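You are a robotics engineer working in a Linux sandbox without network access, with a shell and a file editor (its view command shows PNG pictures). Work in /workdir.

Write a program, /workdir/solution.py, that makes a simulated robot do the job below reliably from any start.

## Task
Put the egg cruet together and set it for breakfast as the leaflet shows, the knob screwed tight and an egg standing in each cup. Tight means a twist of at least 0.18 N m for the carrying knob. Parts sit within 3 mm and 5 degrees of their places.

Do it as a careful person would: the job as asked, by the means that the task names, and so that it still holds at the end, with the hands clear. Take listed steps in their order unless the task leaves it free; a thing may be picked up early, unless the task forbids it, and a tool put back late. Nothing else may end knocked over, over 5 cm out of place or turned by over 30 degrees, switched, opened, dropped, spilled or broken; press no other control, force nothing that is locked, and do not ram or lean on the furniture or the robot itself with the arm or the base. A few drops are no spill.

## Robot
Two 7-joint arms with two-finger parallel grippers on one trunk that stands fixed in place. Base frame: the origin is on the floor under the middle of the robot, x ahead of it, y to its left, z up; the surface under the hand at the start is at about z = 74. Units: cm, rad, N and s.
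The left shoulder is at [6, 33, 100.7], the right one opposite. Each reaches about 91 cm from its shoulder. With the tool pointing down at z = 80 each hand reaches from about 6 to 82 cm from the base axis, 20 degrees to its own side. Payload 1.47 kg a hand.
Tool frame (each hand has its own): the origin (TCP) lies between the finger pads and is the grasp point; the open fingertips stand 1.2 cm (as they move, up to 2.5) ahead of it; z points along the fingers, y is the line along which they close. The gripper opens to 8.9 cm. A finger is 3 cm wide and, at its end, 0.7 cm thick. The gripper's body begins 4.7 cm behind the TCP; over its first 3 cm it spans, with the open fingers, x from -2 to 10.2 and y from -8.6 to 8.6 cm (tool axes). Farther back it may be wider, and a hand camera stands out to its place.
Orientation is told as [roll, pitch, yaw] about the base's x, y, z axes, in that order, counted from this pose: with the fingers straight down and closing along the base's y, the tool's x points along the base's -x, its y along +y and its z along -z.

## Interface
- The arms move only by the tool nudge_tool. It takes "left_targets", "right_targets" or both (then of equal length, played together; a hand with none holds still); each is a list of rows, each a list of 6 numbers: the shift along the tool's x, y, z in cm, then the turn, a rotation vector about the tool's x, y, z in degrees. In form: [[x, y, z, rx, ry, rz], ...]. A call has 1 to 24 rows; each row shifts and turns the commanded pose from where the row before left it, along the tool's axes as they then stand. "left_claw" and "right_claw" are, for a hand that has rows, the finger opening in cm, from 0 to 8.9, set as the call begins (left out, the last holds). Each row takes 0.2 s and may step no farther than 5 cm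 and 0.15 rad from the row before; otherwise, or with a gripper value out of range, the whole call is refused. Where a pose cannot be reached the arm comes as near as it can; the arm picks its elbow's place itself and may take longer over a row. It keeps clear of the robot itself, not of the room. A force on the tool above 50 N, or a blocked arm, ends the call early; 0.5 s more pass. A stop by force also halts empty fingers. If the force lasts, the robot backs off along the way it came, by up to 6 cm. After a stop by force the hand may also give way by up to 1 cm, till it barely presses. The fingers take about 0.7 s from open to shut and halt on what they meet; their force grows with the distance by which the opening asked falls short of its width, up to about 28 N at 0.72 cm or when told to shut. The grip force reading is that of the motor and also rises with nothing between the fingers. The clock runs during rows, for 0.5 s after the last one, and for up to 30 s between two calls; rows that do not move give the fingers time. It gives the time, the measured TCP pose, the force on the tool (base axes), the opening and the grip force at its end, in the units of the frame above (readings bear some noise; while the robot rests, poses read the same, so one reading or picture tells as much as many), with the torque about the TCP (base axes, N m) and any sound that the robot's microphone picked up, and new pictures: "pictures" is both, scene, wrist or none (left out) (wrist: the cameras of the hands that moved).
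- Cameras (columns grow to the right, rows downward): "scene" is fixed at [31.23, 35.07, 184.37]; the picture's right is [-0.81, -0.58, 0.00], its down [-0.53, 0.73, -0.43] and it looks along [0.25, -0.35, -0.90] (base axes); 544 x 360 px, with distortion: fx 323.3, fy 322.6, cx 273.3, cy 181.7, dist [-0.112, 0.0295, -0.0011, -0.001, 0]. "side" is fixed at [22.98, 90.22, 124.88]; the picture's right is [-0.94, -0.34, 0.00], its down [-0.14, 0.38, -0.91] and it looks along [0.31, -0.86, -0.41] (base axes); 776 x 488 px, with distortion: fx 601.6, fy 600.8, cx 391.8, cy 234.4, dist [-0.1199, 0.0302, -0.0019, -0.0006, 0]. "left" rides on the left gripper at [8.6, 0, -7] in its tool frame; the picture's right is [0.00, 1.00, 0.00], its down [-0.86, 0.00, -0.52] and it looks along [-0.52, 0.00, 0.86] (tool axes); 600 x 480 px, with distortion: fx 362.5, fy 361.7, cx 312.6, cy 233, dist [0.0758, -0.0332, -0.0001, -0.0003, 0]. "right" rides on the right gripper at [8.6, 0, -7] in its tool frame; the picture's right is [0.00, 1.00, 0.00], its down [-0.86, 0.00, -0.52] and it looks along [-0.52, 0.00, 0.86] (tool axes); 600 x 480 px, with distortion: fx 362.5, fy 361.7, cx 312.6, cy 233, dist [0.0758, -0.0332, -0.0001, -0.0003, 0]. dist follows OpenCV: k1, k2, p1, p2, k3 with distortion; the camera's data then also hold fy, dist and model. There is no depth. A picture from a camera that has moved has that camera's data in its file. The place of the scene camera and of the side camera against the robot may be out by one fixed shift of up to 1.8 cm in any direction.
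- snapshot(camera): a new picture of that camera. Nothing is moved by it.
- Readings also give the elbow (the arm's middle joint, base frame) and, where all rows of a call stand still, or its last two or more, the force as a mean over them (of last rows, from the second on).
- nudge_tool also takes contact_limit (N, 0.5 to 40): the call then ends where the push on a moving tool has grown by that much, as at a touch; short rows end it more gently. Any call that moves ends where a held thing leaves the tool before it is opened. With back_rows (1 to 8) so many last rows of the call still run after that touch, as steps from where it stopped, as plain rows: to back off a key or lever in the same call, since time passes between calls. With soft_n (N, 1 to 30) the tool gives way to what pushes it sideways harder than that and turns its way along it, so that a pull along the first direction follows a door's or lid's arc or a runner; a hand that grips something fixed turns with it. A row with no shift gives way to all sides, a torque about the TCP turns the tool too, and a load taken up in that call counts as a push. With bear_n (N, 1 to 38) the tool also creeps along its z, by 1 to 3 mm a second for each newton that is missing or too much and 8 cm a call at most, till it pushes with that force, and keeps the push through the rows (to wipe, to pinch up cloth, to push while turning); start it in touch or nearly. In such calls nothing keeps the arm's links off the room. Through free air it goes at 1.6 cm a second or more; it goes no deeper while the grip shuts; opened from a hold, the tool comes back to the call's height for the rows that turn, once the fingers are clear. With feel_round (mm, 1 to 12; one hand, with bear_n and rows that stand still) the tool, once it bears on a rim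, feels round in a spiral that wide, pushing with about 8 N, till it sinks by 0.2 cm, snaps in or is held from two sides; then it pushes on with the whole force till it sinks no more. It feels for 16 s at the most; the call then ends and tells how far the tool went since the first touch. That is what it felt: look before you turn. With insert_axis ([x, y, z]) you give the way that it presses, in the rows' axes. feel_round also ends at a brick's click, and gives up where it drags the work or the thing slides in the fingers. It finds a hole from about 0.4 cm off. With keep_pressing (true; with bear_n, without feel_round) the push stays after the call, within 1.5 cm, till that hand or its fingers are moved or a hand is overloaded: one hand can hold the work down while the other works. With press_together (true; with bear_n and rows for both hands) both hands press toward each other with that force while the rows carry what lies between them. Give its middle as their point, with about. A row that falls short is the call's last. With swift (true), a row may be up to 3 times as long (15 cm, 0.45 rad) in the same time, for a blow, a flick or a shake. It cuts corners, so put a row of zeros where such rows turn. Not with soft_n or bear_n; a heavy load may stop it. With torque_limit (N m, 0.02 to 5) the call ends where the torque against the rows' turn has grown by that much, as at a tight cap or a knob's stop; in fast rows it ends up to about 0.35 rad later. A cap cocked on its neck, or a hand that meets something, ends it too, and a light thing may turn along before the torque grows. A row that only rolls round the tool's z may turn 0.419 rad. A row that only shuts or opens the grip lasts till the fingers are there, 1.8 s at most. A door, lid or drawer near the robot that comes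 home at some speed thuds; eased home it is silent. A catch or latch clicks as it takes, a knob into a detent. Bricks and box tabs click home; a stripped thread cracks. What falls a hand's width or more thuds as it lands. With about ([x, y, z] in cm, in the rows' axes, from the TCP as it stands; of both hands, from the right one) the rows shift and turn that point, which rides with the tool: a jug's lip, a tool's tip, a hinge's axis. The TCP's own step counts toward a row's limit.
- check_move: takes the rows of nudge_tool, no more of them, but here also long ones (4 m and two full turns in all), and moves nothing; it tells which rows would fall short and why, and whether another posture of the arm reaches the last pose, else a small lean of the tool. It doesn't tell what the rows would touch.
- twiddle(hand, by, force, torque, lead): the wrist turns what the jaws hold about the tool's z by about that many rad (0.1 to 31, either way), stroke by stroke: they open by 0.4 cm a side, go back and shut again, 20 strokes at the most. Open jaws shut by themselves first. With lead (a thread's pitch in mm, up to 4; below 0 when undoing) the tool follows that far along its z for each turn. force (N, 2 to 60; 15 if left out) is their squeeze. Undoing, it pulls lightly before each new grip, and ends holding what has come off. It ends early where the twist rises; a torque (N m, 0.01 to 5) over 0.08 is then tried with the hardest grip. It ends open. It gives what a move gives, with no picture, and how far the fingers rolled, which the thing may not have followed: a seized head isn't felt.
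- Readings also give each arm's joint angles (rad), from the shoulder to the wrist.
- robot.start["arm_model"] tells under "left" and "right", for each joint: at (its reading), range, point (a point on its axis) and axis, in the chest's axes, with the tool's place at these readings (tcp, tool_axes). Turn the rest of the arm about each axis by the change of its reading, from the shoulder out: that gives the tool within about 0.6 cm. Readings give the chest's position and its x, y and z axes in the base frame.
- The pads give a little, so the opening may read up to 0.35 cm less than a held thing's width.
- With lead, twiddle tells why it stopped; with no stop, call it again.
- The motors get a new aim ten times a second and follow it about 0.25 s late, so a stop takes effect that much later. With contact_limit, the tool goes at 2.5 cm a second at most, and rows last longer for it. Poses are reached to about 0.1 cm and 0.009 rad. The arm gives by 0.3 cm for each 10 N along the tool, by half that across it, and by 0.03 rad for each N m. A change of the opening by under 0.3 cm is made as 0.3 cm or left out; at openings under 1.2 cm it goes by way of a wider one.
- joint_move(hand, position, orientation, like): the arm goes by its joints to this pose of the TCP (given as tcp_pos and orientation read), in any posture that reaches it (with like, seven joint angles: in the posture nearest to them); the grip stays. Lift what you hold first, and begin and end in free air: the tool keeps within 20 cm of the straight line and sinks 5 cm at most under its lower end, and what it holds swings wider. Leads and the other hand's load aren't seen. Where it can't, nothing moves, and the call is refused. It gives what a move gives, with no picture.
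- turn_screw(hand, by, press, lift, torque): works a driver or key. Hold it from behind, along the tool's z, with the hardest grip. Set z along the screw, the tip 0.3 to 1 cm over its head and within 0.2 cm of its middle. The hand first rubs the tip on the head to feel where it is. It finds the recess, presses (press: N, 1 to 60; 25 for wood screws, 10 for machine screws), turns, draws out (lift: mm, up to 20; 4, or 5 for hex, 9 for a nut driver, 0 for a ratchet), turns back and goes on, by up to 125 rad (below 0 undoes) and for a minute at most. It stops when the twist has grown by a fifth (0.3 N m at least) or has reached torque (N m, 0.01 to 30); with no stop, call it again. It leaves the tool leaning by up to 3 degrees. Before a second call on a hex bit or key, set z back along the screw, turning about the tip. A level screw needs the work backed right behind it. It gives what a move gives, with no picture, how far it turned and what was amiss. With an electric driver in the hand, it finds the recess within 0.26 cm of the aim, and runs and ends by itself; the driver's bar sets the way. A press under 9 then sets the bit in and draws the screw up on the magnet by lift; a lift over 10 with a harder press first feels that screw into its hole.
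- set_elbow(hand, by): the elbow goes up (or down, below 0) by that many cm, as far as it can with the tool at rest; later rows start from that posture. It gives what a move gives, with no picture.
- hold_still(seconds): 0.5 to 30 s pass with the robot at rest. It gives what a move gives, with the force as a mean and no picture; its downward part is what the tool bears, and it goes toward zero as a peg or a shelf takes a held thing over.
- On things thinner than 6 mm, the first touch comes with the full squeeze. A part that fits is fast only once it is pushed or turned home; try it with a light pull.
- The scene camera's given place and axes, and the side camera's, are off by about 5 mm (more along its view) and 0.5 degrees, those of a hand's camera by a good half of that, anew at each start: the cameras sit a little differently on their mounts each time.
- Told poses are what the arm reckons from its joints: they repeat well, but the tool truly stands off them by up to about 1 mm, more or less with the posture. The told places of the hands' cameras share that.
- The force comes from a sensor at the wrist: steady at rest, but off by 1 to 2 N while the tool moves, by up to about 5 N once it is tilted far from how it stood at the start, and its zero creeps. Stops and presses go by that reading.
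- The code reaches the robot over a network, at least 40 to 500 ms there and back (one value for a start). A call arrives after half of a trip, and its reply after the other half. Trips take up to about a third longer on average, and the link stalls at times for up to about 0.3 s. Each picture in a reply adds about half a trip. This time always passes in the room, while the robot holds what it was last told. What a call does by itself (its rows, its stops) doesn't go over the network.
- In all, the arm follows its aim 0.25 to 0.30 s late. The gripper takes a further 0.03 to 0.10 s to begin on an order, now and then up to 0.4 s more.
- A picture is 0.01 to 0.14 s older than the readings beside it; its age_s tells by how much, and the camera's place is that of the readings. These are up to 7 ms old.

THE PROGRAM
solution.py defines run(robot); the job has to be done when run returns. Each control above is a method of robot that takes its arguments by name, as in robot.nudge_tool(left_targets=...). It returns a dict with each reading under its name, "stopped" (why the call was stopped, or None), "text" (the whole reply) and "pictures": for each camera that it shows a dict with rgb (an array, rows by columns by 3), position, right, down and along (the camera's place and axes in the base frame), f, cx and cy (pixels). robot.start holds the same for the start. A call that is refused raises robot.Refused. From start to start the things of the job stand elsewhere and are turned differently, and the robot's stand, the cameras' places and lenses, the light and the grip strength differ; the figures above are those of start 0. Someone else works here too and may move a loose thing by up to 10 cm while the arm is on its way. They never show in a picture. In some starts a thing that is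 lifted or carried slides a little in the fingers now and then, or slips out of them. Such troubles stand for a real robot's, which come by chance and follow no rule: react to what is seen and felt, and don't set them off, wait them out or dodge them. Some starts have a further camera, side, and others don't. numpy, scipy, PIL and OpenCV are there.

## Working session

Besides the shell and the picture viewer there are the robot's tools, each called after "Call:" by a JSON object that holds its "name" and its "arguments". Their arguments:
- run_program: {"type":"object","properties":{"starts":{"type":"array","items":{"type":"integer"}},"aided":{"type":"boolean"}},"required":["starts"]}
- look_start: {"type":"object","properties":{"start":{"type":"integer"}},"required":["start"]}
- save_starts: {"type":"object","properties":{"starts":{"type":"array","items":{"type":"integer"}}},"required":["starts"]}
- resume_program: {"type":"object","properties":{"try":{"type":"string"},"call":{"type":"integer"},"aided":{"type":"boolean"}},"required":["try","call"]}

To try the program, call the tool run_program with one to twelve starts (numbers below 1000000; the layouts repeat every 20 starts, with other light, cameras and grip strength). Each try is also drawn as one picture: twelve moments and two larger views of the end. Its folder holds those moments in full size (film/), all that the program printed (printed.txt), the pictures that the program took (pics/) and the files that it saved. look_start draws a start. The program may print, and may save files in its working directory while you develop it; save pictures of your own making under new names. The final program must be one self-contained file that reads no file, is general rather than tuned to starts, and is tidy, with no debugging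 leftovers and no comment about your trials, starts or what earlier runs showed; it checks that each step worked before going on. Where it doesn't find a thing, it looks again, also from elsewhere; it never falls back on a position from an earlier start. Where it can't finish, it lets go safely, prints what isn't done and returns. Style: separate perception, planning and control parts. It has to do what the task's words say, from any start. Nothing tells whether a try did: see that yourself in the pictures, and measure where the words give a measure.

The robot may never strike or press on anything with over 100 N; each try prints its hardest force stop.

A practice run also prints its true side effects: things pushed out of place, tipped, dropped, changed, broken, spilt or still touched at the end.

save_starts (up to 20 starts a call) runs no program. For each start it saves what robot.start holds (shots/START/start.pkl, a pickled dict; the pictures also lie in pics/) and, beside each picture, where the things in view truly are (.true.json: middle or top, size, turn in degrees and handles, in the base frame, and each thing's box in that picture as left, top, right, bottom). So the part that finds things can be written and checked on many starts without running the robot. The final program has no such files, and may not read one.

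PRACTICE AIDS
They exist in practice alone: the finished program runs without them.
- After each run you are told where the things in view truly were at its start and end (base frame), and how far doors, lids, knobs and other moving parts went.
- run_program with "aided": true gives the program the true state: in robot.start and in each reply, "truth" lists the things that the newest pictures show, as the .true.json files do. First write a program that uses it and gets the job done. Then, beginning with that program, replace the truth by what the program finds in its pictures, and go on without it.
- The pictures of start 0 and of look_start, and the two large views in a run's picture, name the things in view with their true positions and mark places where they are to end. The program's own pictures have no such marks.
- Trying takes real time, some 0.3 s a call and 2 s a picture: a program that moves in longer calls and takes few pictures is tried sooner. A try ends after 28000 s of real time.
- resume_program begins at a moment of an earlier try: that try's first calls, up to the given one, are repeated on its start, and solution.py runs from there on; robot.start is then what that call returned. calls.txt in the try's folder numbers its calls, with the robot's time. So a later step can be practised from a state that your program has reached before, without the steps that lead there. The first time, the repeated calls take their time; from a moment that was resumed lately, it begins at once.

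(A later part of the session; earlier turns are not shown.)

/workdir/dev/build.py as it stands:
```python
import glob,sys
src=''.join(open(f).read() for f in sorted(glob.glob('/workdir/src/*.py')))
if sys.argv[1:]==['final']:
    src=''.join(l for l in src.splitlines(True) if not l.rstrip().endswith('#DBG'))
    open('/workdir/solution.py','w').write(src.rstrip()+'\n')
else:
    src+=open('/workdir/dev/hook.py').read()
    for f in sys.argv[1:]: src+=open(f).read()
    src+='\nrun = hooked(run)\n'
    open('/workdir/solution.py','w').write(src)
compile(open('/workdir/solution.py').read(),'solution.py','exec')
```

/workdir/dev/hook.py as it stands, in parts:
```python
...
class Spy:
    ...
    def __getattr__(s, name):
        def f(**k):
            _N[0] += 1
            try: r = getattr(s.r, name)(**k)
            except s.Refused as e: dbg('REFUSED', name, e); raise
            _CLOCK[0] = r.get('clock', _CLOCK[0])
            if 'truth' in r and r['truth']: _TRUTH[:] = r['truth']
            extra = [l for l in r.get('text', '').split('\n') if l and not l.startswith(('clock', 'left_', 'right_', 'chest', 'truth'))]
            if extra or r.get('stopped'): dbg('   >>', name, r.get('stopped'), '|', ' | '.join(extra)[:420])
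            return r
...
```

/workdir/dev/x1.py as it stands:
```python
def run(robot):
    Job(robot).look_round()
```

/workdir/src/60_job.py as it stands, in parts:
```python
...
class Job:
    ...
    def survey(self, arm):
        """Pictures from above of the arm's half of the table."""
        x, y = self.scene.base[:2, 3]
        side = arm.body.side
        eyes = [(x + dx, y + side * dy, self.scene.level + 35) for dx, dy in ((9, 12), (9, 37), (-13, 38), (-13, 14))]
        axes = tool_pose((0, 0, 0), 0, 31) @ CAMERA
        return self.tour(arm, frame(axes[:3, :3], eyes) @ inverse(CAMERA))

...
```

Call:
{"name": "run_program", "arguments": {"starts": [10,6]}}

```text
start 10: the program ran to its end; ended at 122 s after 71 calls; force stops 0; side effects: none; picture: runs/006_start10/film.png
truly, at the start (base frame, cm): wooden column middle [40.7, 31.4, 76.4], turned -19.0 degrees; spoon bar middle [72.4, 48.6, 75.2], turned -88.0 degrees; egg cup middle [53.1, 57.5, 76.0], turned 172.0 degrees; boiled egg middle [41.4, -22.5, 76.2], turned 60.0 degrees; egg cup middle [54.1, 39.2, 77.1], turned -167.0 degrees; boiled egg middle [44.5, 1.9, 76.8], turned 179.0 degrees; egg cup middle [61.2, 45.2, 77.1], turned -168.0 degrees; boiled egg middle [60.3, -5.9, 77.7], turned 35.0 degrees; egg cup middle [62.0, 33.5, 77.1], turned 91.0 degrees; boiled egg middle [60.7, -18.1, 77.7], turned 178.0 degrees; egg spoon middle [65.2, -5.2, 80.7], turned -85.0 degrees; egg spoon middle [65.6, -9.6, 80.7], turned -85.0 degrees; egg spoon middle [66.0, -14.1, 80.7], turned -85.0 degrees; egg spoon middle [66.4, -18.6, 80.7], turned -85.0 degrees; salt pot middle [63.7, -24.3, 77.7], turned -37.0 degrees; pepper pot middle [64.3, -33.2, 75.4], turned -177.0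 degrees
truly, at the end (base frame, cm): wooden column middle [40.7, 31.4, 76.4], turned -19.0 degrees; spoon bar middle [72.4, 48.6, 75.2], turned -88.0 degrees; egg cup middle [53.1, 57.5, 76.0], turned 172.0 degrees; boiled egg middle [41.4, -22.5, 76.2], turned 60.0 degrees; egg cup middle [54.1, 39.2, 77.1], turned -167.0 degrees; boiled egg middle [44.5, 1.9, 76.8], turned 179.0 degrees; egg cup middle [61.2, 45.2, 77.1], turned -168.0 degrees; boiled egg middle [60.3, -5.9, 77.7], turned 35.0 degrees; egg cup middle [62.0, 33.5, 77.1], turned 91.0 degrees; boiled egg middle [60.7, -18.1, 77.7], turned 178.0 degrees; egg spoon middle [65.2, -5.2, 80.7], turned -85.0 degrees; egg spoon middle [65.6, -9.6, 80.7], turned -85.0 degrees; egg spoon middle [66.0, -14.1, 80.7], turned -85.0 degrees; egg spoon middle [66.4, -18.6, 80.7], turned -85.0 degrees; salt pot middle [63.7, -24.3, 77.7], turned -37.0 degrees; pepper pot middle [64.3, -33.2, 75.4], turned -177.0 degrees

start 6: the program ran to its end; ended at 102 s after 66 calls; force stops 0; side effects: none; picture: runs/006_start6/film.png
truly, at the start (base frame, cm): wooden column middle [48.9, 28.4, 75.2], turned -91.0 degrees; spoon bar middle [77.0, 40.5, 75.4], turned 37.0 degrees; egg cup middle [57.4, 45.0, 77.1], turned -90.0 degrees; boiled egg middle [49.3, -21.6, 76.8], turned 2.0 degrees; egg cup middle [64.8, 26.8, 77.1], turned -170.0 degrees; boiled egg middle [49.4, -5.4, 76.8], turned 118.0 degrees; egg cup middle [65.9, 45.0, 77.1], turned -90.0 degrees; boiled egg middle [63.8, -16.3, 77.7], turned 153.0 degrees; egg cup middle [65.9, 36.5, 77.1], turned -90.0 degrees; boiled egg middle [71.8, -20.2, 77.5], turned -97.0 degrees; egg spoon middle [75.7, -9.4, 80.7], turned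 -92.0 degrees; egg spoon middle [75.6, -13.9, 80.7], turned -92.0 degrees; egg spoon middle [75.4, -18.4, 80.7], turned -92.0 degrees; egg spoon middle [75.2, -22.9, 80.7], turned -92.0 degrees; salt pot middle [64.7, -29.2, 77.7], turned -16.0 degrees; pepper pot middle [75.5, -31.9, 77.7], turned -137.0 degrees
truly, at the end (base frame, cm): wooden column middle [48.9, 28.4, 75.2], turned -91.0 degrees; spoon bar middle [77.0, 40.5, 75.4], turned 37.0 degrees; egg cup middle [57.4, 45.0, 77.1], turned -90.0 degrees; boiled egg middle [49.3, -21.6, 76.8], turned 2.0 degrees; egg cup middle [64.8, 26.8, 77.1], turned -170.0 degrees; boiled egg middle [49.4, -5.4, 76.8], turned 118.0 degrees; egg cup middle [65.9, 45.0, 77.1], turned -90.0 degrees; boiled egg middle [63.8, -16.3, 77.7], turned 153.0 degrees; egg cup middle [65.9, 36.5, 77.1], turned -90.0 degrees; boiled egg middle [71.8, -20.2, 77.5], turned -97.0 degrees; egg spoon middle [75.7, -9.4, 80.7], turned -92.0 degrees; egg spoon middle [75.6, -13.9, 80.7], turned -92.0 degrees; egg spoon middle [75.4, -18.4, 80.7], turned -92.0 degrees; egg spoon middle [75.2, -22.9, 80.7], turned -92.0 degrees; salt pot middle [64.7, -29.2, 77.7], turned -16.0 degrees; pepper pot middle [75.5, -31.9, 77.7], turned -137.0 degrees
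```

```bash
cd /workdir/runs; cat 006_start10/log.txt | cut -c1-200; grep -v travel 006_start6/log.txt | cut -c1-200; ls -la 006_start6 | head -20
```

```text
[0 0 1] travel right [ 34. -30. 102.] [-0.02 -0.69  0.1   2.48  0.06  1.35  0.04] 4
[4 7 1] travel left [51.81 15.19 94.26] [ 0.37 -0.12  0.    2.39 -0.    0.49  2.36] 5
[10 19 1]    >> nudge_tool None | left joints allow a turn about the tool's z of: [5.585, -0.698]
[10 19 1] travel left [51.81 15.19 94.26] [ 0.37 -0.12  0.    2.39 -0.    0.49  0.79] 2
[13 23 1]    >> nudge_tool None | left joints allow a turn about the tool's z of: [3.84, -2.269]
[13 23 1] travel left [51.81 15.19 94.26] [ 0.37 -0.12  0.    2.39 -0.    0.49 -0.79] 2
[16 28 1]    >> nudge_tool None | left joints allow a turn about the tool's z of: [2.269, -3.84]
[16 28 1] travel left [51.81 15.19 94.26] [ 0.37 -0.12  0.    2.39 -0.    0.49 -2.36] 2
[19 33 1]    >> nudge_tool None | left joints allow a turn about the tool's z of: [0.698, -5.585]
[19 33 1] travel left [55.89 24.34 90.27] [-0.08  0.16  0.01  2.16  0.91  0.92 -2.01] 1
[21 36 1]    >> nudge_tool None | left joints allow a turn about the tool's z of: [1.047, -5.061]
[21 36 1] travel left [48.64  5.69 90.27] [ 0.82  0.16 -0.01  2.16 -0.91  0.92  2.01] 4
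[26 47 1]    >> nudge_tool None | left joints allow a turn about the tool's z of: [5.061, -1.047]
[26 47 1] calib left 6 [-0.17 -0.26  0.1 ] [-0.03  0.22 -0.17] [58.56 12.54 75.7 ] [ 0.03 -0.05 -0.01]
[26 47 1] travel left [63.79 24.54 98.57] [ 0.16  0.06 -0.    2.13 -0.2   0.42  0.31] 2
[29 53 1]    >> nudge_tool None | left joints allow a turn about the tool's z of: [3.316, -2.793]
[29 53 1] travel left [63.79 49.54 98.57] [-0.31  0.12  0.01  2.04  0.34  0.48 -0.57] 1
[31 56 1]    >> nudge_tool None | left joints allow a turn about the tool's z of: [2.443, -3.665]
[31 56 1] travel left [41.79 50.54 98.57] [-0.51 -0.56 -0.04  2.67  0.45  0.6  -0.87] 1
[33 59 1]    >> nudge_tool None | left joints allow a turn about the tool's z of: [3.316, -4.363]
[33 59 1] travel left [41.79 26.54 98.57] [ 0.19 -0.76  0.02  2.83 -0.18  0.55  0.34] 2
[36 63 1]    >> nudge_tool None | left joints allow a turn about the tool's z of: [4.014, -3.665]
[36 63 2] table [61.5 13.  74. ] [61.5  12.97 74.  ] 0.91 1.00
[36 63 2] travel left [ 34.  36. 102.] [-0.11 -0.69  0.    2.48 -0.    1.35 -0.11] 1
[37 65 2] travel right [52.89  7.64 94.24] [ 0.71  0.28  0.    1.9   0.    0.58 -2.36] 2
[40 71 2]    >> nudge_tool None | right joints allow a turn about the tool's z of: [5.934, -0.873]
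[40 71 2] travel right [52.89  7.64 94.24] [ 0.71  0.28 -0.    1.9  -0.    0.58 -0.79] 2
[43 76 2]    >> nudge_tool None | right joints allow a turn about the tool's z of: [4.363, -2.443]
[43 76 2] travel right [52.89  7.64 94.24] [ 0.71  0.28 -0.    1.89 -0.    0.58  0.79] 2
[46 80 2]    >> nudge_tool None | right joints allow a turn about the tool's z of: [2.443, -4.538]
[46 80 2] travel right [52.89  7.64 94.24] [0.71 0.28 0.   1.89 0.   0.58 2.36] 2
[49 85 2]    >> nudge_tool None | right joints allow a turn about the tool's z of: [0.873, -6.109]
[49 85 2] travel right [46.71 15.52 90.25] [ 1.1   0.51 -0.04  1.68 -0.84  0.95  1.82] 1
[51 88 2]    >> nudge_tool None | right joints allow a turn about the tool's z of: [2.269, -4.887]
[51 88 2] travel right [59.81  0.39 90.25] [ 0.33  0.51  0.04  1.68  0.84  0.95 -1.82] 4
[56 97 2]    >> nudge_tool None | right joints allow a turn about the tool's z of: [4.887, -2.269]
[56 97 2] calib right 6 [-0.02  0.04 -0.44] [ 0.04  0.16 -0.  ] [58.41 12.54 75.7 ] [ 0.05 -0.04  0.05]
[56 97 2] travel right [63.79  0.54 98.57] [ 0.61  0.37 -0.02  1.68 -0.46  0.68  0.89] 3
[60 104 2]    >> nudge_tool None | right joints allow a turn about the tool's z of: [2.967, -4.189]
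[60 104 2] travel right [ 63.79 -24.46  98.57] [ 0.16  0.06 -0.    2.13 -0.2   0.42  0.32] 1
[62 107 2]    >> nudge_tool None | right joints allow a turn about the tool's z of: [2.618, -3.316]
[62 107 2] travel right [ 41.79 -25.46  98.57] [ 0.04 -0.77  0.23  2.82  0.06  0.54  0.21] 1
[64 110 2]    >> nudge_tool None | right joints allow a turn about the tool's z of: [3.491, -4.189]
[64 110 2] travel right [41.79 -1.46 98.57] [ 0.84 -0.21  0.02  2.35 -0.62  0.73  1.27] 4
[69 117 2]    >> nudge_tool None | right joints allow a turn about the tool's z of: [1.92, -4.363]
[69 117 3] table [61.5  12.97 74.  ] [61.5  12.61 74.02] 0.84 1.00
[69 117 3] travel right [ 34.   -30.   102.02] [-0.   -0.69  0.08  2.48  0.05  1.35  0.05] 2
[71 122 3] tray [ 1.42 27.56] 2.47 0.72 0.83
[71 122 3] tray [ -0.71 -28.96] 5.33 0.71 0.93
[71 122 3] leaflet [19.03 -0.69] 0.95 0.95 1.00
[71 122 3] teabox [27.93 46.45] -23.19 0.74 0.51
[71 122 3] found spoon [65.32 -5.11 80.63] t1 h-113 q 0.75 1.00 2.0 ERR [ 0.12  0.09 -0.07] truth tilt 0
[71 122 3] found spoon [65.77 -9.56 80.65] t0 h-160 q 0.71 0.97 2.3 ERR [ 0.17  0.04 -0.05] truth tilt 0
[71 122 3] found spoon [ 66.18 -14.13  80.63] t1 h-179 q 0.68 0.96 2.2 ERR [ 0.18 -0.03 -0.07] truth tilt 0
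[71 122 3] found spoon [ 66.6  -18.63  80.67] t1 h-94 q 0.70 0.99 1.5 ERR [ 0.2  -0.03 -0.03] truth tilt 0
[71 122 5] found spoon bar [72.54 48.68 75.07] t7 h-157 q 0.68 1.00 1.7 ERR [ 0.14  0.08 -0.13] truth tilt 35
[71 122 6] found egg [60.48 -5.87 77.82] t1 h-123 q 0.98 1.00 3.6 ERR [0.18 0.03 0.12] truth tilt 0
[71 122 6] found egg [ 60.92 -18.09  77.79] t1 h95 q 0.94 0.96 3.5 ERR [0.22 0.01 0.09] truth tilt 0
[71 122 6] found egg [ 41.59 -22.43  76.13] t82 h150 q 0.91 1.00 2.0 ERR [ 0.19  0.07 -0.07] truth tilt 83
[71 122 6] found egg [44.62  1.92 76.77] t0 h30 q 0.93 0.97 3.8 ERR [ 0.12  0.02 -0.03] truth tilt 0
[71 122 8] found cup [53.21 57.64 75.73] t79 h85 q 0.74 0.93 2.0 ERR [ 0.11  0.14 -0.27] truth tilt 79
[71 122 8] found cup [62.09 33.71 77.11] t0 h54 q 0.61 0.97 3.3 ERR [0.09 0.21 0.01] truth tilt 0
[71 122 8] found cup [54.37 39.24 77.05] t0 h-15 q 0.59 0.95 2.8 ERR [ 0.27  0.04 -0.05] truth tilt 0
[71 122 8] found cup [61.2  45.27 77.1 ] t0 h142 q 0.60 0.90 4.0 ERR [-0.    0.07 -0.  ] truth tilt 0
[71 122 8] found column [40.85 31.43 76.48] t0 h167 q 0.72 0.91 1.9 ERR [0.15 0.03 0.08] truth tilt 0
[71 122 10] found knob [73.   28.45 76.09] t76 h-162 q 0.51 1.00 2.4 
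[71 122 12] found pepper pot [ 64.52 -32.27  74.98] t95 h92 q 0.69 0.75 2.0 ERR [ 0.22  0.93 -0.42] truth tilt 90
[71 122 14] found salt pot [ 64.   -24.27  76.65] t179 h-177 q 0.87 0.93 2.7 ERR [ 0.3   0.03 -1.05] truth tilt 0
[71 122 14] end
[9 16 1]    >> nudge_tool None | left joints allow a turn about the tool's z of: [5.411, -0.698]
[12 20 1]    >> nudge_tool None | left joints allow a turn about the tool's z of: [3.84, -2.269]
[15 25 1]    >> nudge_tool None | left joints allow a turn about the tool's z of: [2.269, -3.84]
[18 29 1]    >> nudge_tool None | left joints allow a turn about the tool's z of: [0.698, -5.411]
[20 32 1]    >> nudge_tool None | left joints allow a turn about the tool's z of: [1.222, -5.061]
[25 40 1]    >> nudge_tool None | left joints allow a turn about the tool's z of: [5.061, -1.222]
[25 40 1] calib left 6 [-0.04 -0.35 -0.24] [-0.35  0.17  0.04] [63.46  7.48 75.7 ] [-0.03  0.04 -0.06]
[28 45 1]    >> nudge_tool None | left joints allow a turn about the tool's z of: [3.665, -3.491]
[30 48 1]    >> nudge_tool None | left joints allow a turn about the tool's z of: [3.491, -3.84]
[32 50 1]    >> nudge_tool None | left joints allow a turn about the tool's z of: [3.491, -4.189]
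[34 53 2]    >> nudge_tool None | left joints allow a turn about the tool's z of: [4.189, -3.491]
[34 53 2] table [67.5  8.  74. ] [68.05  7.88 74.  ] 0.53 1.00
[39 61 2]    >> nudge_tool None | right joints allow a turn about the tool's z of: [5.934, -1.222]
[42 66 2]    >> nudge_tool None | right joints allow a turn about the tool's z of: [4.363, -2.793]
[45 70 2]    >> nudge_tool None | right joints allow a turn about the tool's z of: [2.793, -4.363]
[48 74 2]    >> nudge_tool None | right joints allow a turn about the tool's z of: [1.222, -5.934]
[50 77 2]    >> nudge_tool None | right joints allow a turn about the tool's z of: [2.269, -4.887]
[55 85 2]    >> nudge_tool None | right joints allow a turn about the tool's z of: [4.887, -2.269]
[55 85 2] calib right 6 [-0.03 -0.05  0.46] [-0.33  0.    0.35] [63.28  7.41 75.71] [-0.06  0.07  0.28]
[59 92 2]    >> nudge_tool None | right joints allow a turn about the tool's z of: [3.142, -4.014]
[61 94 2]    >> nudge_tool None | right joints allow a turn about the tool's z of: [3.665, -3.316]
[63 97 2]    >> nudge_tool None | right joints allow a turn about the tool's z of: [3.84, -4.014]
[65 100 2]    >> nudge_tool None | right joints allow a turn about the tool's z of: [2.094, -4.189]
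[65 100 3] table [68.05  7.88 74.  ] [70.23  7.61 74.01] 0.35 1.00
[66 102 3] tray [ 2.08 28.4 ] -0.15 0.70 0.89
[66 102 3] tray [  3.28 -27.19] -2.03 0.67 1.00
[66 102 3] leaflet [18.36  2.01] -0.38 0.94 1.00
[66 102 3] teabox [29.94 39.31] 4.22 0.58 0.66
[66 102 3] found spoon [75.72 -9.33 80.7 ] t1 h-99 q 0.78 0.99 1.8 ERR [ 0.02  0.07 -0.  ] truth tilt 0
[66 102 3] found spoon [ 75.58 -13.82  80.69] t0 h-117 q 0.71 0.95 1.7 ERR [-0.02  0.08 -0.01] truth tilt 0
[66 102 3] found spoon [ 75.36 -18.38  80.68] t0 h-164 q 0.75 0.99 1.7 ERR [-0.04  0.02 -0.02] truth tilt 0
[66 102 3] found spoon [ 75.21 -22.85  80.69] t0 h-161 q 0.72 1.00 1.4 ERR [ 0.01  0.05 -0.01] truth tilt 0
[66 102 5] found spoon bar [77.07 40.49 75.39] t3 h117 q 0.82 1.00 2.0 ERR [ 0.07 -0.01 -0.01] truth tilt 0
[66 102 6] found egg [ 63.79 -16.4   77.83] t0 h175 q 0.97 0.98 3.5 ERR [-0.01 -0.1   0.13] truth tilt 0
[66 102 6] found egg [ 71.83 -20.21  77.66] t36 h-22 q 0.94 0.99 2.5 ERR [ 0.03 -0.01  0.16] truth tilt 37
[66 102 6] found egg [49.38 -5.42 76.8 ] t0 h11 q 0.91 1.00 3.6 ERR [-0.02 -0.02  0.  ] truth tilt 0
[66 102 6] found egg [ 49.27 -21.59  76.89] t1 h25 q 0.90 1.00 2.0 ERR [-0.03  0.01  0.09] truth tilt 0
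[66 102 8] found cup [65.92 45.09 77.13] t0 h105 q 0.60 0.90 3.6 ERR [0.02 0.09 0.03] truth tilt 0
[66 102 8] found cup [65.86 36.41 77.15] t0 h-59 q 0.59 0.93 3.5 ERR [-0.04 -0.09  0.05] truth tilt 0
[66 102 8] found cup [57.56 45.11 77.15] t0 h84 q 0.61 0.85 3.3 ERR [0.16 0.11 0.05] truth tilt 0
[66 102 8] found cup [64.78 26.84 77.15] t0 h-56 q 0.57 0.93 3.4 ERR [-0.02  0.04  0.05] truth tilt 0
[66 102 9] found column [48.97 28.36 75.19] t90 h179 q 0.76 0.91 2.6 ERR [ 0.07 -0.04 -0.01] truth tilt 90
[66 102 10] found knob [58.82 38.37 76.22] t84 h-74 q 0.52 1.00 3.0 
[66 102 13] found salt pot [ 64.71 -29.21  76.93] t180 h-117 q 0.85 0.99 2.9 ERR [ 0.01 -0.01 -0.77] truth tilt 0
[66 102 16] found pepper pot [ 77.32 -22.18  77.29] t23 h-118 q 0.35 0.99 1.3 ERR [ 1.82  9.72 -0.41] truth tilt 0
[66 102 16] end
total 11472
drwxr-xr-x  4 agent agent     4096 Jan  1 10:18 .
drwxr-xr-x 11 agent agent     4096 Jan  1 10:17 ..
-rw-r--r--  1 agent agent     1374 Jan  1  1970 calls.txt
drwxr-xr-x  2 agent agent     4096 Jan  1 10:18 film
-rw-r--r--  1 agent agent  1257677 Jan  1  1970 film.png
-rw-r--r--  1 agent agent     6303 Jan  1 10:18 log.txt
drwxr-xr-x  2 agent agent     4096 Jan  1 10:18 pics
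-rw-r--r--  1 agent agent        0 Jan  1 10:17 printed.txt
-rw-r--r--  1 agent agent    66839 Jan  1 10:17 solution.py
-rw-r--r--  1 agent agent 10387022 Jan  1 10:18 survey.pkl
```

```bash
cd /workdir/src; python - <<'E'
s=open('60_job.py').read()
s=s.replace("for dx, dy in ((9, 12), (9, 37), (-13, 38), (-13, 14))]","\n                for dx, dy in ((10, 12), (10, 35), (-2, 43), (-2, 20), (-14, 14), (-14, 38))]").replace("level + 35) \n","level + 35)\n")
open('60_job.py','w').write(s)
s=open('/workdir/dev/hook.py').read()
s=s.replace("'chest', 'truth'))","'chest', 'truth', 'left joints', 'right joints'))")
open('/workdir/dev/hook.py','w').write(s)
E
cd ../dev; python build.py x1.py
```

```text
(no output)
```

Call:
{"name": "run_program", "arguments": {"starts": [20,21,22,23,24,25,26,27,28,29]}}

```text
start 20: the program ran to its end; ended at 125 s after 74 calls; force stops 0; side effects: none; picture: runs/007_start20/film.png
truly, at the start (base frame, cm): wooden column middle [42.5, 23.5, 76.4], turned 20.0 degrees; spoon bar middle [76.3, 34.1, 75.4], turned -91.0 degrees; egg cup middle [60.5, 43.8, 77.1], turned 67.0 degrees; boiled egg middle [51.4, -15.0, 76.8], turned 69.0 degrees; egg cup middle [66.2, 29.8, 77.1], turned 142.0 degrees; boiled egg middle [48.1, -34.1, 76.8], turned 81.0 degrees; egg cup middle [67.4, 39.3, 77.1], turned -91.0 degrees; boiled egg middle [65.9, -16.0, 77.9], turned -90.0 degrees; egg cup middle [56.7, 19.5, 77.1], turned 77.0 degrees; boiled egg middle [74.2, -44.5, 76.2], turned 63.0 degrees; egg spoon middle [74.4, -14.5, 80.7], turned -90.0 degrees; egg spoon middle [74.4, -19.0, 80.7], turned -90.0 degrees; egg spoon middle [74.4, -23.5, 80.7], turned -90.0 degrees; egg spoon middle [74.4, -28.0, 80.7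], turned -90.0 degrees; salt pot middle [68.1, -34.3, 77.7], turned -20.0 degrees; pepper pot middle [62.3, -23.5, 77.7], turned 13.0 degrees
truly, at the end (base frame, cm): wooden column middle [42.5, 23.5, 76.4], turned 20.0 degrees; spoon bar middle [76.3, 34.1, 75.4], turned -91.0 degrees; egg cup middle [60.5, 43.8, 77.1], turned 67.0 degrees; boiled egg middle [51.4, -15.0, 76.8], turned 69.0 degrees; egg cup middle [66.2, 29.8, 77.1], turned 142.0 degrees; boiled egg middle [48.1, -34.1, 76.8], turned 81.0 degrees; egg cup middle [67.4, 39.3, 77.1], turned -91.0 degrees; boiled egg middle [65.9, -16.0, 77.9], turned -90.0 degrees; egg cup middle [56.7, 19.5, 77.1], turned 77.0 degrees; boiled egg middle [74.2, -44.5, 76.2], turned 63.0 degrees; egg spoon middle [74.4, -14.5, 80.7], turned -90.0 degrees; egg spoon middle [74.4, -19.0, 80.7], turned -90.0 degrees; egg spoon middle [74.4, -23.5, 80.7], turned -90.0 degrees; egg spoon middle [74.4, -28.0, 80.7], turned -90.0 degrees; salt pot middle [68.1, -34.3, 77.7], turned -20.0 degrees; pepper pot middle [62.3, -23.5, 77.7], turned 13.0 degrees

start 21: the program ran to its end; ended at 112 s after 74 calls; force stops 0; side effects: none; picture: runs/007_start21/film.png
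truly, at the start (base frame, cm): wooden column middle [47.3, 27.9, 76.4], turned -55.0 degrees; spoon bar middle [77.8, 37.3, 75.4], turned 62.0 degrees; egg cup middle [59.4, 43.5, 77.1], turned -159.0 degrees; boiled egg middle [57.4, -17.0, 77.9], turned -90.0 degrees; egg cup middle [65.2, 20.6, 77.1], turned 151.0 degrees; boiled egg middle [48.6, -16.1, 76.8], turned 30.0 degrees; egg cup middle [66.4, 40.9, 77.1], turned -93.0 degrees; boiled egg middle [69.1, -17.7, 77.7], turned 171.0 degrees; egg cup middle [58.0, 31.5, 77.1], turned 134.0 degrees; boiled egg middle [75.9, -38.1, 77.7], turned 136.0 degrees; egg spoon middle [73.9, -15.5, 80.7], turned -90.0 degrees; egg spoon middle [73.9, -20.0, 80.7], turned -90.0 degrees; egg spoon middle [73.9, -24.5, 80.7], turned -90.0 degrees; egg spoon middle [73.9, -29.0, 80.7], turned -90.0 degrees; salt pot middle [57.3, -39.2, 77.7], turned 20.0 degrees; pepper pot middle [64.2, -35.2, 77.7], turned -132.0 degrees
truly, at the end (base frame, cm): wooden column middle [47.3, 27.9, 76.4], turned -55.0 degrees; spoon bar middle [77.8, 37.3, 75.4], turned 62.0 degrees; egg cup middle [59.4, 43.5, 77.1], turned -159.0 degrees; boiled egg middle [57.4, -17.0, 77.9], turned -90.0 degrees; egg cup middle [65.2, 20.6, 77.1], turned 151.0 degrees; boiled egg middle [48.6, -16.1, 76.8], turned 30.0 degrees; egg cup middle [66.4, 40.9, 77.1], turned -93.0 degrees; boiled egg middle [69.1, -17.7, 77.7], turned 171.0 degrees; egg cup middle [58.0, 31.5, 77.1], turned 134.0 degrees; boiled egg middle [75.9, -38.1, 77.7], turned 136.0 degrees; egg spoon middle [73.9, -15.5, 80.7], turned -90.0 degrees; egg spoon middle [73.9, -20.0, 80.7], turned -90.0 degrees; egg spoon middle [73.9, -24.5, 80.7], turned -90.0 degrees; egg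 spoon middle [73.9, -29.0, 80.7], turned -90.0 degrees; salt pot middle [57.3, -39.2, 77.7], turned 20.0 degrees; pepper pot middle [64.2, -35.2, 77.7], turned -132.0 degrees

start 22: the program ran to its end; ended at 137 s after 73 calls; force stops 0; side effects: none; picture: runs/007_start22/film.png
truly, at the start (base frame, cm): wooden column middle [52.2, 20.8, 77.3], turned 111.0 degrees; spoon bar middle [72.4, 32.3, 75.4], turned 131.0 degrees; egg cup middle [52.8, 34.5, 77.1], turned -92.0 degrees; boiled egg middle [42.8, -16.3, 76.8], turned 109.0 degrees; egg cup middle [49.9, 14.9, 77.1], turned 74.0 degrees; boiled egg middle [44.7, -24.4, 76.8], turned 135.0 degrees; egg cup middle [61.3, 31.9, 77.1], turned -92.0 degrees; boiled egg middle [49.0, -41.8, 77.7], turned -99.0 degrees; egg cup middle [60.8, 16.8, 77.1], turned 1.0 degrees; boiled egg middle [56.4, -37.1, 77.7], turned 114.0 degrees; egg spoon middle [68.9, -20.5, 80.7], turned -90.0 degrees; egg spoon middle [68.9, -25.0, 80.7], turned -90.0 degrees; egg spoon middle [68.9, -29.5, 80.7], turned -90.0 degrees; egg spoon middle [68.9, -34.0, 80.7], turned -90.0 degrees; salt pot middle [64.3, -47.4, 75.4], turned -179.0 degrees; pepper pot middle [64.1, -19.3, 77.7], turned -24.0 degrees
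truly, at the end (base frame, cm): wooden column middle [52.2, 20.8, 77.3], turned 111.0 degrees; spoon bar middle [72.4, 32.3, 75.4], turned 131.0 degrees; egg cup middle [52.8, 34.5, 77.1], turned -92.0 degrees; boiled egg middle [42.8, -16.3, 76.8], turned 109.0 degrees; egg cup middle [49.9, 14.9, 77.1], turned 74.0 degrees; boiled egg middle [44.7, -24.4, 76.8], turned 135.0 degrees; egg cup middle [61.3, 31.9, 77.1], turned -92.0 degrees; boiled egg middle [49.0, -41.8, 77.7], turned -99.0 degrees; egg cup middle [60.8, 16.8, 77.1], turned 1.0 degrees; boiled egg middle [56.4, -37.1, 77.7], turned 114.0 degrees; egg spoon middle [68.9, -20.5, 80.7], turned -90.0 degrees; egg spoon middle [68.9, -25.0, 80.7], turned -90.0 degrees; egg spoon middle [68.9, -29.5, 80.7], turned -90.0 degrees; egg spoon middle [68.9, -34.0, 80.7], turned -90.0 degrees; salt pot middle [64.3, -47.4, 75.4], turned -179.0 degrees; pepper pot middle [64.1, -19.3, 77.7], turned -24.0 degrees

start 23: the program ran to its end; ended at 126 s after 76 calls; force stops 0; side effects: none; picture: runs/007_start23/film.png
truly, at the start (base frame, cm): wooden column middle [46.5, 25.0, 76.4], turned 48.0 degrees; spoon bar middle [78.5, 43.9, 74.5], turned -89.0 degrees; egg cup middle [63.2, 45.4, 77.1], turned -67.0 degrees; boiled egg middle [49.4, -29.9, 76.8], turned 75.0 degrees; egg cup middle [62.9, 21.8, 77.1], turned 28.0 degrees; boiled egg middle [48.1, -18.6, 76.2], turned 109.0 degrees; egg cup middle [73.6, 32.9, 77.1], turned -31.0 degrees; boiled egg middle [60.6, -33.1, 77.7], turned -42.0 degrees; egg cup middle [75.5, 15.1, 76.0], turned 169.0 degrees; boiled egg middle [53.2, -39.3, 77.7], turned -58.0 degrees; egg spoon middle [73.9, -15.5, 80.7], turned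 -90.0 degrees; egg spoon middle [73.9, -20.0, 80.7], turned -90.0 degrees; egg spoon middle [73.9, -24.5, 80.7], turned -90.0 degrees; egg spoon middle [73.9, -29.0, 80.7], turned -90.0 degrees; salt pot middle [77.5, -29.6, 77.7], turned 95.0 degrees; pepper pot middle [69.0, -23.7, 77.7], turned 31.0 degrees
truly, at the end (base frame, cm): wooden column middle [46.5, 25.0, 76.4], turned 48.0 degrees; spoon bar middle [78.5, 43.9, 74.5], turned -89.0 degrees; egg cup middle [63.2, 45.4, 77.1], turned -67.0 degrees; boiled egg middle [49.4, -29.9, 76.8], turned 75.0 degrees; egg cup middle [62.9, 21.8, 77.1], turned 28.0 degrees; boiled egg middle [48.1, -18.6, 76.2], turned 109.0 degrees; egg cup middle [73.6, 32.9, 77.1], turned -31.0 degrees; boiled egg middle [60.6, -33.1, 77.7], turned -42.0 degrees; egg cup middle [75.5, 15.1, 76.0], turned 169.0 degrees; boiled egg middle [53.2, -39.3, 77.7], turned -58.0 degrees; egg spoon middle [73.9, -15.5, 80.7], turned -90.0 degrees; egg spoon middle [73.9, -20.0, 80.7], turned -90.0 degrees; egg spoon middle [73.9, -24.5, 80.7], turned -90.0 degrees; egg spoon middle [73.9, -29.0, 80.7], turned -90.0 degrees; salt pot middle [77.5, -29.6, 77.7], turned 95.0 degrees; pepper pot middle [69.0, -23.7, 77.7], turned 31.0 degrees

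start 24: the program ran to its end; ended at 145 s after 74 calls; force stops 0; side effects: none; picture: runs/007_start24/film.png
truly, at the start (base frame, cm): wooden column middle [46.9, 24.1, 76.4], turned -103.0 degrees; spoon bar middle [73.6, 42.0, 75.4], turned 87.0 degrees; egg cup middle [59.2, 41.7, 77.1], turned -88.0 degrees; boiled egg middle [48.7, -24.1, 76.8], turned 27.0 degrees; egg cup middle [65.4, 26.6, 77.1], turned 19.0 degrees; boiled egg middle [50.5, -35.1, 76.8], turned -169.0 degrees; egg cup middle [67.7, 42.0, 77.1], turned -88.0 degrees; boiled egg middle [60.6, -14.0, 77.7], turned -157.0 degrees; egg cup middle [67.9, 33.5, 77.1], turned -88.0 degrees; boiled egg middle [69.1, -25.5, 77.7], turned 171.0 degrees; egg spoon middle [73.9, -15.5, 80.7], turned -90.0 degrees; egg spoon middle [73.9, -20.0, 80.7], turned -90.0 degrees; egg spoon middle [73.9, -24.5, 80.7], turned -90.0 degrees; egg spoon middle [73.9, -29.0, 80.7], turned -90.0 degrees; salt pot middle [58.9, -38.6, 77.7], turned 136.0 degrees; pepper pot middle [81.8, -31.1, 75.4], turned 89.0 degrees
truly, at the end (base frame, cm): wooden column middle [46.9, 24.1, 76.4], turned -103.0 degrees; spoon bar middle [73.6, 42.0, 75.4], turned 87.0 degrees; egg cup middle [59.2, 41.7, 77.1], turned -88.0 degrees; boiled egg middle [48.7, -24.1, 76.8], turned 27.0 degrees; egg cup middle [65.4, 26.6, 77.1], turned 19.0 degrees; boiled egg middle [50.5, -35.1, 76.8], turned -169.0 degrees; egg cup middle [67.7, 42.0, 77.1], turned -88.0 degrees; boiled egg middle [60.6, -14.0, 77.7], turned -157.0 degrees; egg cup middle [67.9, 33.5, 77.1], turned -88.0 degrees; boiled egg middle [69.1, -25.5, 77.7], turned 171.0 degrees; egg spoon middle [73.9, -15.5, 80.7], turned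 -90.0 degrees; egg spoon middle [73.9, -20.0, 80.7], turned -90.0 degrees; egg spoon middle [73.9, -24.5, 80.7], turned -90.0 degrees; egg spoon middle [73.9, -29.0, 80.7], turned -90.0 degrees; salt pot middle [58.9, -38.6, 77.7], turned 136.0 degrees; pepper pot middle [81.8, -31.1, 75.4], turned 89.0 degrees

start 25: the program ran to its end; ended at 113 s after 73 calls; force stops 0; side effects: none; picture: runs/007_start25/film.png
truly, at the start (base frame, cm): wooden column middle [50.1, 18.6, 77.3], turned 78.0 degrees; spoon bar middle [72.0, 34.4, 75.4], turned -47.0 degrees; egg cup middle [53.9, 43.9, 76.0], turned -38.0 degrees; boiled egg middle [44.2, -18.2, 76.8], turned 63.0 degrees; egg cup middle [57.4, 16.3, 77.1], turned 101.0 degrees; boiled egg middle [51.7, -33.8, 77.7], turned 2.0 degrees; egg cup middle [61.0, 34.7, 77.1], turned -94.0 degrees; boiled egg middle [72.8, -32.6, 77.7], turned 92.0 degrees; egg cup middle [58.1, 24.0, 77.1], turned 165.0 degrees; boiled egg middle [60.2, -37.1, 77.7], turned -73.0 degrees; egg spoon middle [68.9, -20.5, 80.7], turned -90.0 degrees; egg spoon middle [68.9, -25.0, 80.7], turned -90.0 degrees; egg spoon middle [68.9, -29.5, 80.7], turned -90.0 degrees; egg spoon middle [68.9, -34.0, 80.7], turned -90.0 degrees; salt pot middle [50.3, -43.5, 77.7], turned 162.0 degrees; pepper pot middle [55.6, -18.2, 77.7], turned 164.0 degrees
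truly, at the end (base frame, cm): wooden column middle [50.1, 18.6, 77.3], turned 78.0 degrees; spoon bar middle [72.0, 34.4, 75.4], turned -47.0 degrees; egg cup middle [53.9, 43.9, 76.0], turned -38.0 degrees; boiled egg middle [44.2, -18.2, 76.8], turned 63.0 degrees; egg cup middle [57.4, 16.3, 77.1], turned 101.0 degrees; boiled egg middle [51.7, -33.8, 77.7], turned 2.0 degrees; egg cup middle [61.0, 34.7, 77.1], turned -94.0 degrees; boiled egg middle [72.8, -32.6, 77.7], turned 92.0 degrees; egg cup middle [58.1, 24.0, 77.1], turned 165.0 degrees; boiled egg middle [60.2, -37.1, 77.7], turned -73.0 degrees; egg spoon middle [68.9, -20.5, 80.7], turned -90.0 degrees; egg spoon middle [68.9, -25.0, 80.7], turned -90.0 degrees; egg spoon middle [68.9, -29.5, 80.7], turned -90.0 degrees; egg spoon middle [68.9, -34.0, 80.7], turned -90.0 degrees; salt pot middle [50.3, -43.5, 77.7], turned 162.0 degrees; pepper pot middle [55.6, -18.2, 77.7], turned 164.0 degrees

start 26: the program ran to its end; ended at 119 s after 75 calls; force stops 0; side effects: none; picture: runs/007_start26/film.png
truly, at the start (base frame, cm): wooden column middle [48.9, 28.4, 75.2], turned -91.0 degrees; spoon bar middle [77.0, 40.5, 75.4], turned 37.0 degrees; egg cup middle [57.4, 45.0, 77.1], turned -90.0 degrees; boiled egg middle [49.3, -21.6, 76.8], turned 2.0 degrees; egg cup middle [64.8, 26.8, 77.1], turned -170.0 degrees; boiled egg middle [49.4, -5.4, 76.8], turned 118.0 degrees; egg cup middle [65.9, 45.0, 77.1], turned -90.0 degrees; boiled egg middle [63.8, -16.3, 77.7], turned 153.0 degrees; egg cup middle [65.9, 36.5, 77.1], turned -90.0 degrees; boiled egg middle [71.8, -20.2, 77.5], turned -97.0 degrees; egg spoon middle [75.7, -9.4, 80.7], turned -92.0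 degrees; egg spoon middle [75.6, -13.9, 80.7], turned -92.0 degrees; egg spoon middle [75.4, -18.4, 80.7], turned -92.0 degrees; egg spoon middle [75.2, -22.9, 80.7], turned -92.0 degrees; salt pot middle [64.7, -29.2, 77.7], turned -16.0 degrees; pepper pot middle [75.5, -31.9, 77.7], turned -137.0 degrees
truly, at the end (base frame, cm): wooden column middle [48.9, 28.4, 75.2], turned -91.0 degrees; spoon bar middle [77.0, 40.5, 75.4], turned 37.0 degrees; egg cup middle [57.4, 45.0, 77.1], turned -90.0 degrees; boiled egg middle [49.3, -21.6, 76.8], turned 2.0 degrees; egg cup middle [64.8, 26.8, 77.1], turned -170.0 degrees; boiled egg middle [49.4, -5.4, 76.8], turned 118.0 degrees; egg cup middle [65.9, 45.0, 77.1], turned -90.0 degrees; boiled egg middle [63.8, -16.3, 77.7], turned 153.0 degrees; egg cup middle [65.9, 36.5, 77.1], turned -90.0 degrees; boiled egg middle [71.8, -20.2, 77.5], turned -97.0 degrees; egg spoon middle [75.7, -9.4, 80.7], turned -92.0 degrees; egg spoon middle [75.6, -13.9, 80.7], turned -92.0 degrees; egg spoon middle [75.4, -18.4, 80.7], turned -92.0 degrees; egg spoon middle [75.2, -22.9, 80.7], turned -92.0 degrees; salt pot middle [64.7, -29.2, 77.7], turned -16.0 degrees; pepper pot middle [75.5, -31.9, 77.7], turned -137.0 degrees

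start 27: the program ran to its end; ended at 126 s after 75 calls; force stops 0; side effects: none; picture: runs/007_start27/film.png
truly, at the start (base frame, cm): wooden column middle [36.1, 45.0, 76.4], turned -118.0 degrees; spoon bar middle [71.6, 45.4, 75.4], turned -85.0 degrees; egg cup middle [63.1, 46.2, 77.1], turned -172.0 degrees; boiled egg middle [48.4, -18.3, 77.7], turned -128.0 degrees; egg cup middle [58.7, 36.3, 77.1], turned 28.0 degrees; boiled egg middle [42.9, -9.8, 76.8], turned 150.0 degrees; egg cup middle [61.3, 28.8, 77.1], turned 13.0 degrees; boiled egg middle [56.7, -9.9, 77.7], turned -59.0 degrees; egg cup middle [72.3, 32.5, 77.1], turned 3.0 degrees; boiled egg middle [77.6, -31.2, 76.2], turned -49.0 degrees; egg spoon middle [68.9, -10.5, 80.7], turned -90.0 degrees; egg spoon middle [68.9, -15.0, 80.7], turned -90.0 degrees; egg spoon middle [68.9, -19.5, 80.7], turned -90.0 degrees; egg spoon middle [68.9, -24.0, 80.7], turned -90.0 degrees; salt pot middle [56.8, -20.9, 77.7], turned -165.0 degrees; pepper pot middle [72.8, -9.9, 77.7], turned 70.0 degrees
truly, at the end (base frame, cm): wooden column middle [36.1, 45.0, 76.4], turned -118.0 degrees; spoon bar middle [71.6, 45.4, 75.4], turned -85.0 degrees; egg cup middle [63.1, 46.2, 77.1], turned -172.0 degrees; boiled egg middle [48.4, -18.3, 77.7], turned -128.0 degrees; egg cup middle [58.7, 36.3, 77.1], turned 28.0 degrees; boiled egg middle [42.9, -9.8, 76.8], turned 150.0 degrees; egg cup middle [61.3, 28.8, 77.1], turned 13.0 degrees; boiled egg middle [56.7, -9.9, 77.7], turned -59.0 degrees; egg cup middle [72.3, 32.5, 77.1], turned 3.0 degrees; boiled egg middle [77.6, -31.2, 76.2], turned -49.0 degrees; egg spoon middle [68.9, -10.5, 80.7], turned -90.0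 degrees; egg spoon middle [68.9, -15.0, 80.7], turned -90.0 degrees; egg spoon middle [68.9, -19.5, 80.7], turned -90.0 degrees; egg spoon middle [68.9, -24.0, 80.7], turned -90.0 degrees; salt pot middle [56.8, -20.9, 77.7], turned -165.0 degrees; pepper pot middle [72.8, -9.9, 77.7], turned 70.0 degrees

start 28: the program ran to its end; ended at 108 s after 73 calls; force stops 0; side effects: none; picture: runs/007_start28/film.png
truly, at the start (base frame, cm): wooden column middle [37.6, 19.4, 76.4], turned 26.0 degrees; spoon bar middle [72.5, 33.5, 75.4], turned -75.0 degrees; egg cup middle [53.1, 34.8, 77.1], turned -88.0 degrees; boiled egg middle [41.9, -25.6, 76.8], turned 55.0 degrees; egg cup middle [72.2, 15.5, 77.1], turned 115.0 degrees; boiled egg middle [42.7, -34.0, 76.2], turned -80.0 degrees; egg cup middle [62.2, 37.4, 77.1], turned -129.0 degrees; boiled egg middle [54.4, -35.7, 77.7], turned 26.0 degrees; egg cup middle [64.0, 27.1, 77.1], turned 136.0 degrees; boiled egg middle [78.6, -40.1, 76.2], turned -58.0 degrees; egg spoon middle [68.9, -20.5, 80.7], turned -90.0 degrees; egg spoon middle [68.9, -25.0, 80.7], turned -90.0 degrees; egg spoon middle [68.9, -29.5, 80.7], turned -90.0 degrees; egg spoon middle [68.9, -34.0, 80.7], turned -90.0 degrees; salt pot middle [62.6, -33.2, 77.7], turned 112.0 degrees; pepper pot middle [59.4, -18.3, 77.7], turned -3.0 degrees
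truly, at the end (base frame, cm): wooden column middle [37.6, 19.4, 76.4], turned 26.0 degrees; spoon bar middle [72.5, 33.5, 75.4], turned -75.0 degrees; egg cup middle [53.1, 34.8, 77.1], turned -88.0 degrees; boiled egg middle [41.9, -25.6, 76.8], turned 55.0 degrees; egg cup middle [72.2, 15.5, 77.1], turned 115.0 degrees; boiled egg middle [42.7, -34.0, 76.2], turned -80.0 degrees; egg cup middle [62.2, 37.4, 77.1], turned -129.0 degrees; boiled egg middle [54.4, -35.7, 77.7], turned 26.0 degrees; egg cup middle [64.0, 27.1, 77.1], turned 136.0 degrees; boiled egg middle [78.6, -40.1, 76.2], turned -58.0 degrees; egg spoon middle [68.9, -20.5, 80.7], turned -90.0 degrees; egg spoon middle [68.9, -25.0, 80.7], turned -90.0 degrees; egg spoon middle [68.9, -29.5, 80.7], turned -90.0 degrees; egg spoon middle [68.9, -34.0, 80.7], turned -90.0 degrees; salt pot middle [62.6, -33.2, 77.7], turned 112.0 degrees; pepper pot middle [59.4, -18.3, 77.7], turned -3.0 degrees

start 29: the program ran to its end; ended at 115 s after 72 calls; force stops 0; side effects: none; picture: runs/007_start29/film.png
truly, at the start (base frame, cm): wooden column middle [35.3, 35.0, 76.4], turned -22.0 degrees; spoon bar middle [54.3, 18.5, 75.4], turned 165.0 degrees; egg cup middle [54.4, 35.3, 77.1], turned -93.0 degrees; boiled egg middle [44.1, -21.6, 76.8], turned -32.0 degrees; egg cup middle [58.6, 26.5, 77.1], turned 36.0 degrees; boiled egg middle [45.0, -35.9, 76.8], turned 15.0 degrees; egg cup middle [67.3, 22.0, 77.1], turned -45.0 degrees; boiled egg middle [55.4, -24.9, 77.1], turned -56.0 degrees; egg cup middle [72.5, 43.5, 76.0], turned -45.0 degrees; boiled egg middle [64.2, -30.6, 77.7], turned 13.0 degrees; egg spoon middle [68.9, -20.5, 80.7], turned -90.0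 degrees; egg spoon middle [68.9, -25.0, 80.7], turned -90.0 degrees; egg spoon middle [68.9, -29.5, 80.7], turned -90.0 degrees; egg spoon middle [68.9, -34.0, 80.7], turned -90.0 degrees; salt pot middle [57.9, -41.2, 77.7], turned -114.0 degrees; pepper pot middle [69.9, -41.3, 77.7], turned -123.0 degrees
truly, at the end (base frame, cm): wooden column middle [35.3, 35.0, 76.4], turned -22.0 degrees; spoon bar middle [54.3, 18.5, 75.4], turned 165.0 degrees; egg cup middle [54.4, 35.3, 77.1], turned -93.0 degrees; boiled egg middle [44.1, -21.6, 76.8], turned -32.0 degrees; egg cup middle [58.6, 26.5, 77.1], turned 36.0 degrees; boiled egg middle [45.0, -35.9, 76.8], turned 15.0 degrees; egg cup middle [67.3, 22.0, 77.1], turned -45.0 degrees; boiled egg middle [55.4, -24.9, 77.1], turned -56.0 degrees; egg cup middle [72.5, 43.5, 76.0], turned -45.0 degrees; boiled egg middle [64.2, -30.6, 77.7], turned 13.0 degrees; egg spoon middle [68.9, -20.5, 80.7], turned -90.0 degrees; egg spoon middle [68.9, -25.0, 80.7], turned -90.0 degrees; egg spoon middle [68.9, -29.5, 80.7], turned -90.0 degrees; egg spoon middle [68.9, -34.0, 80.7], turned -90.0 degrees; salt pot middle [57.9, -41.2, 77.7], turned -114.0 degrees; pepper pot middle [69.9, -41.3, 77.7], turned -123.0 degrees
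```

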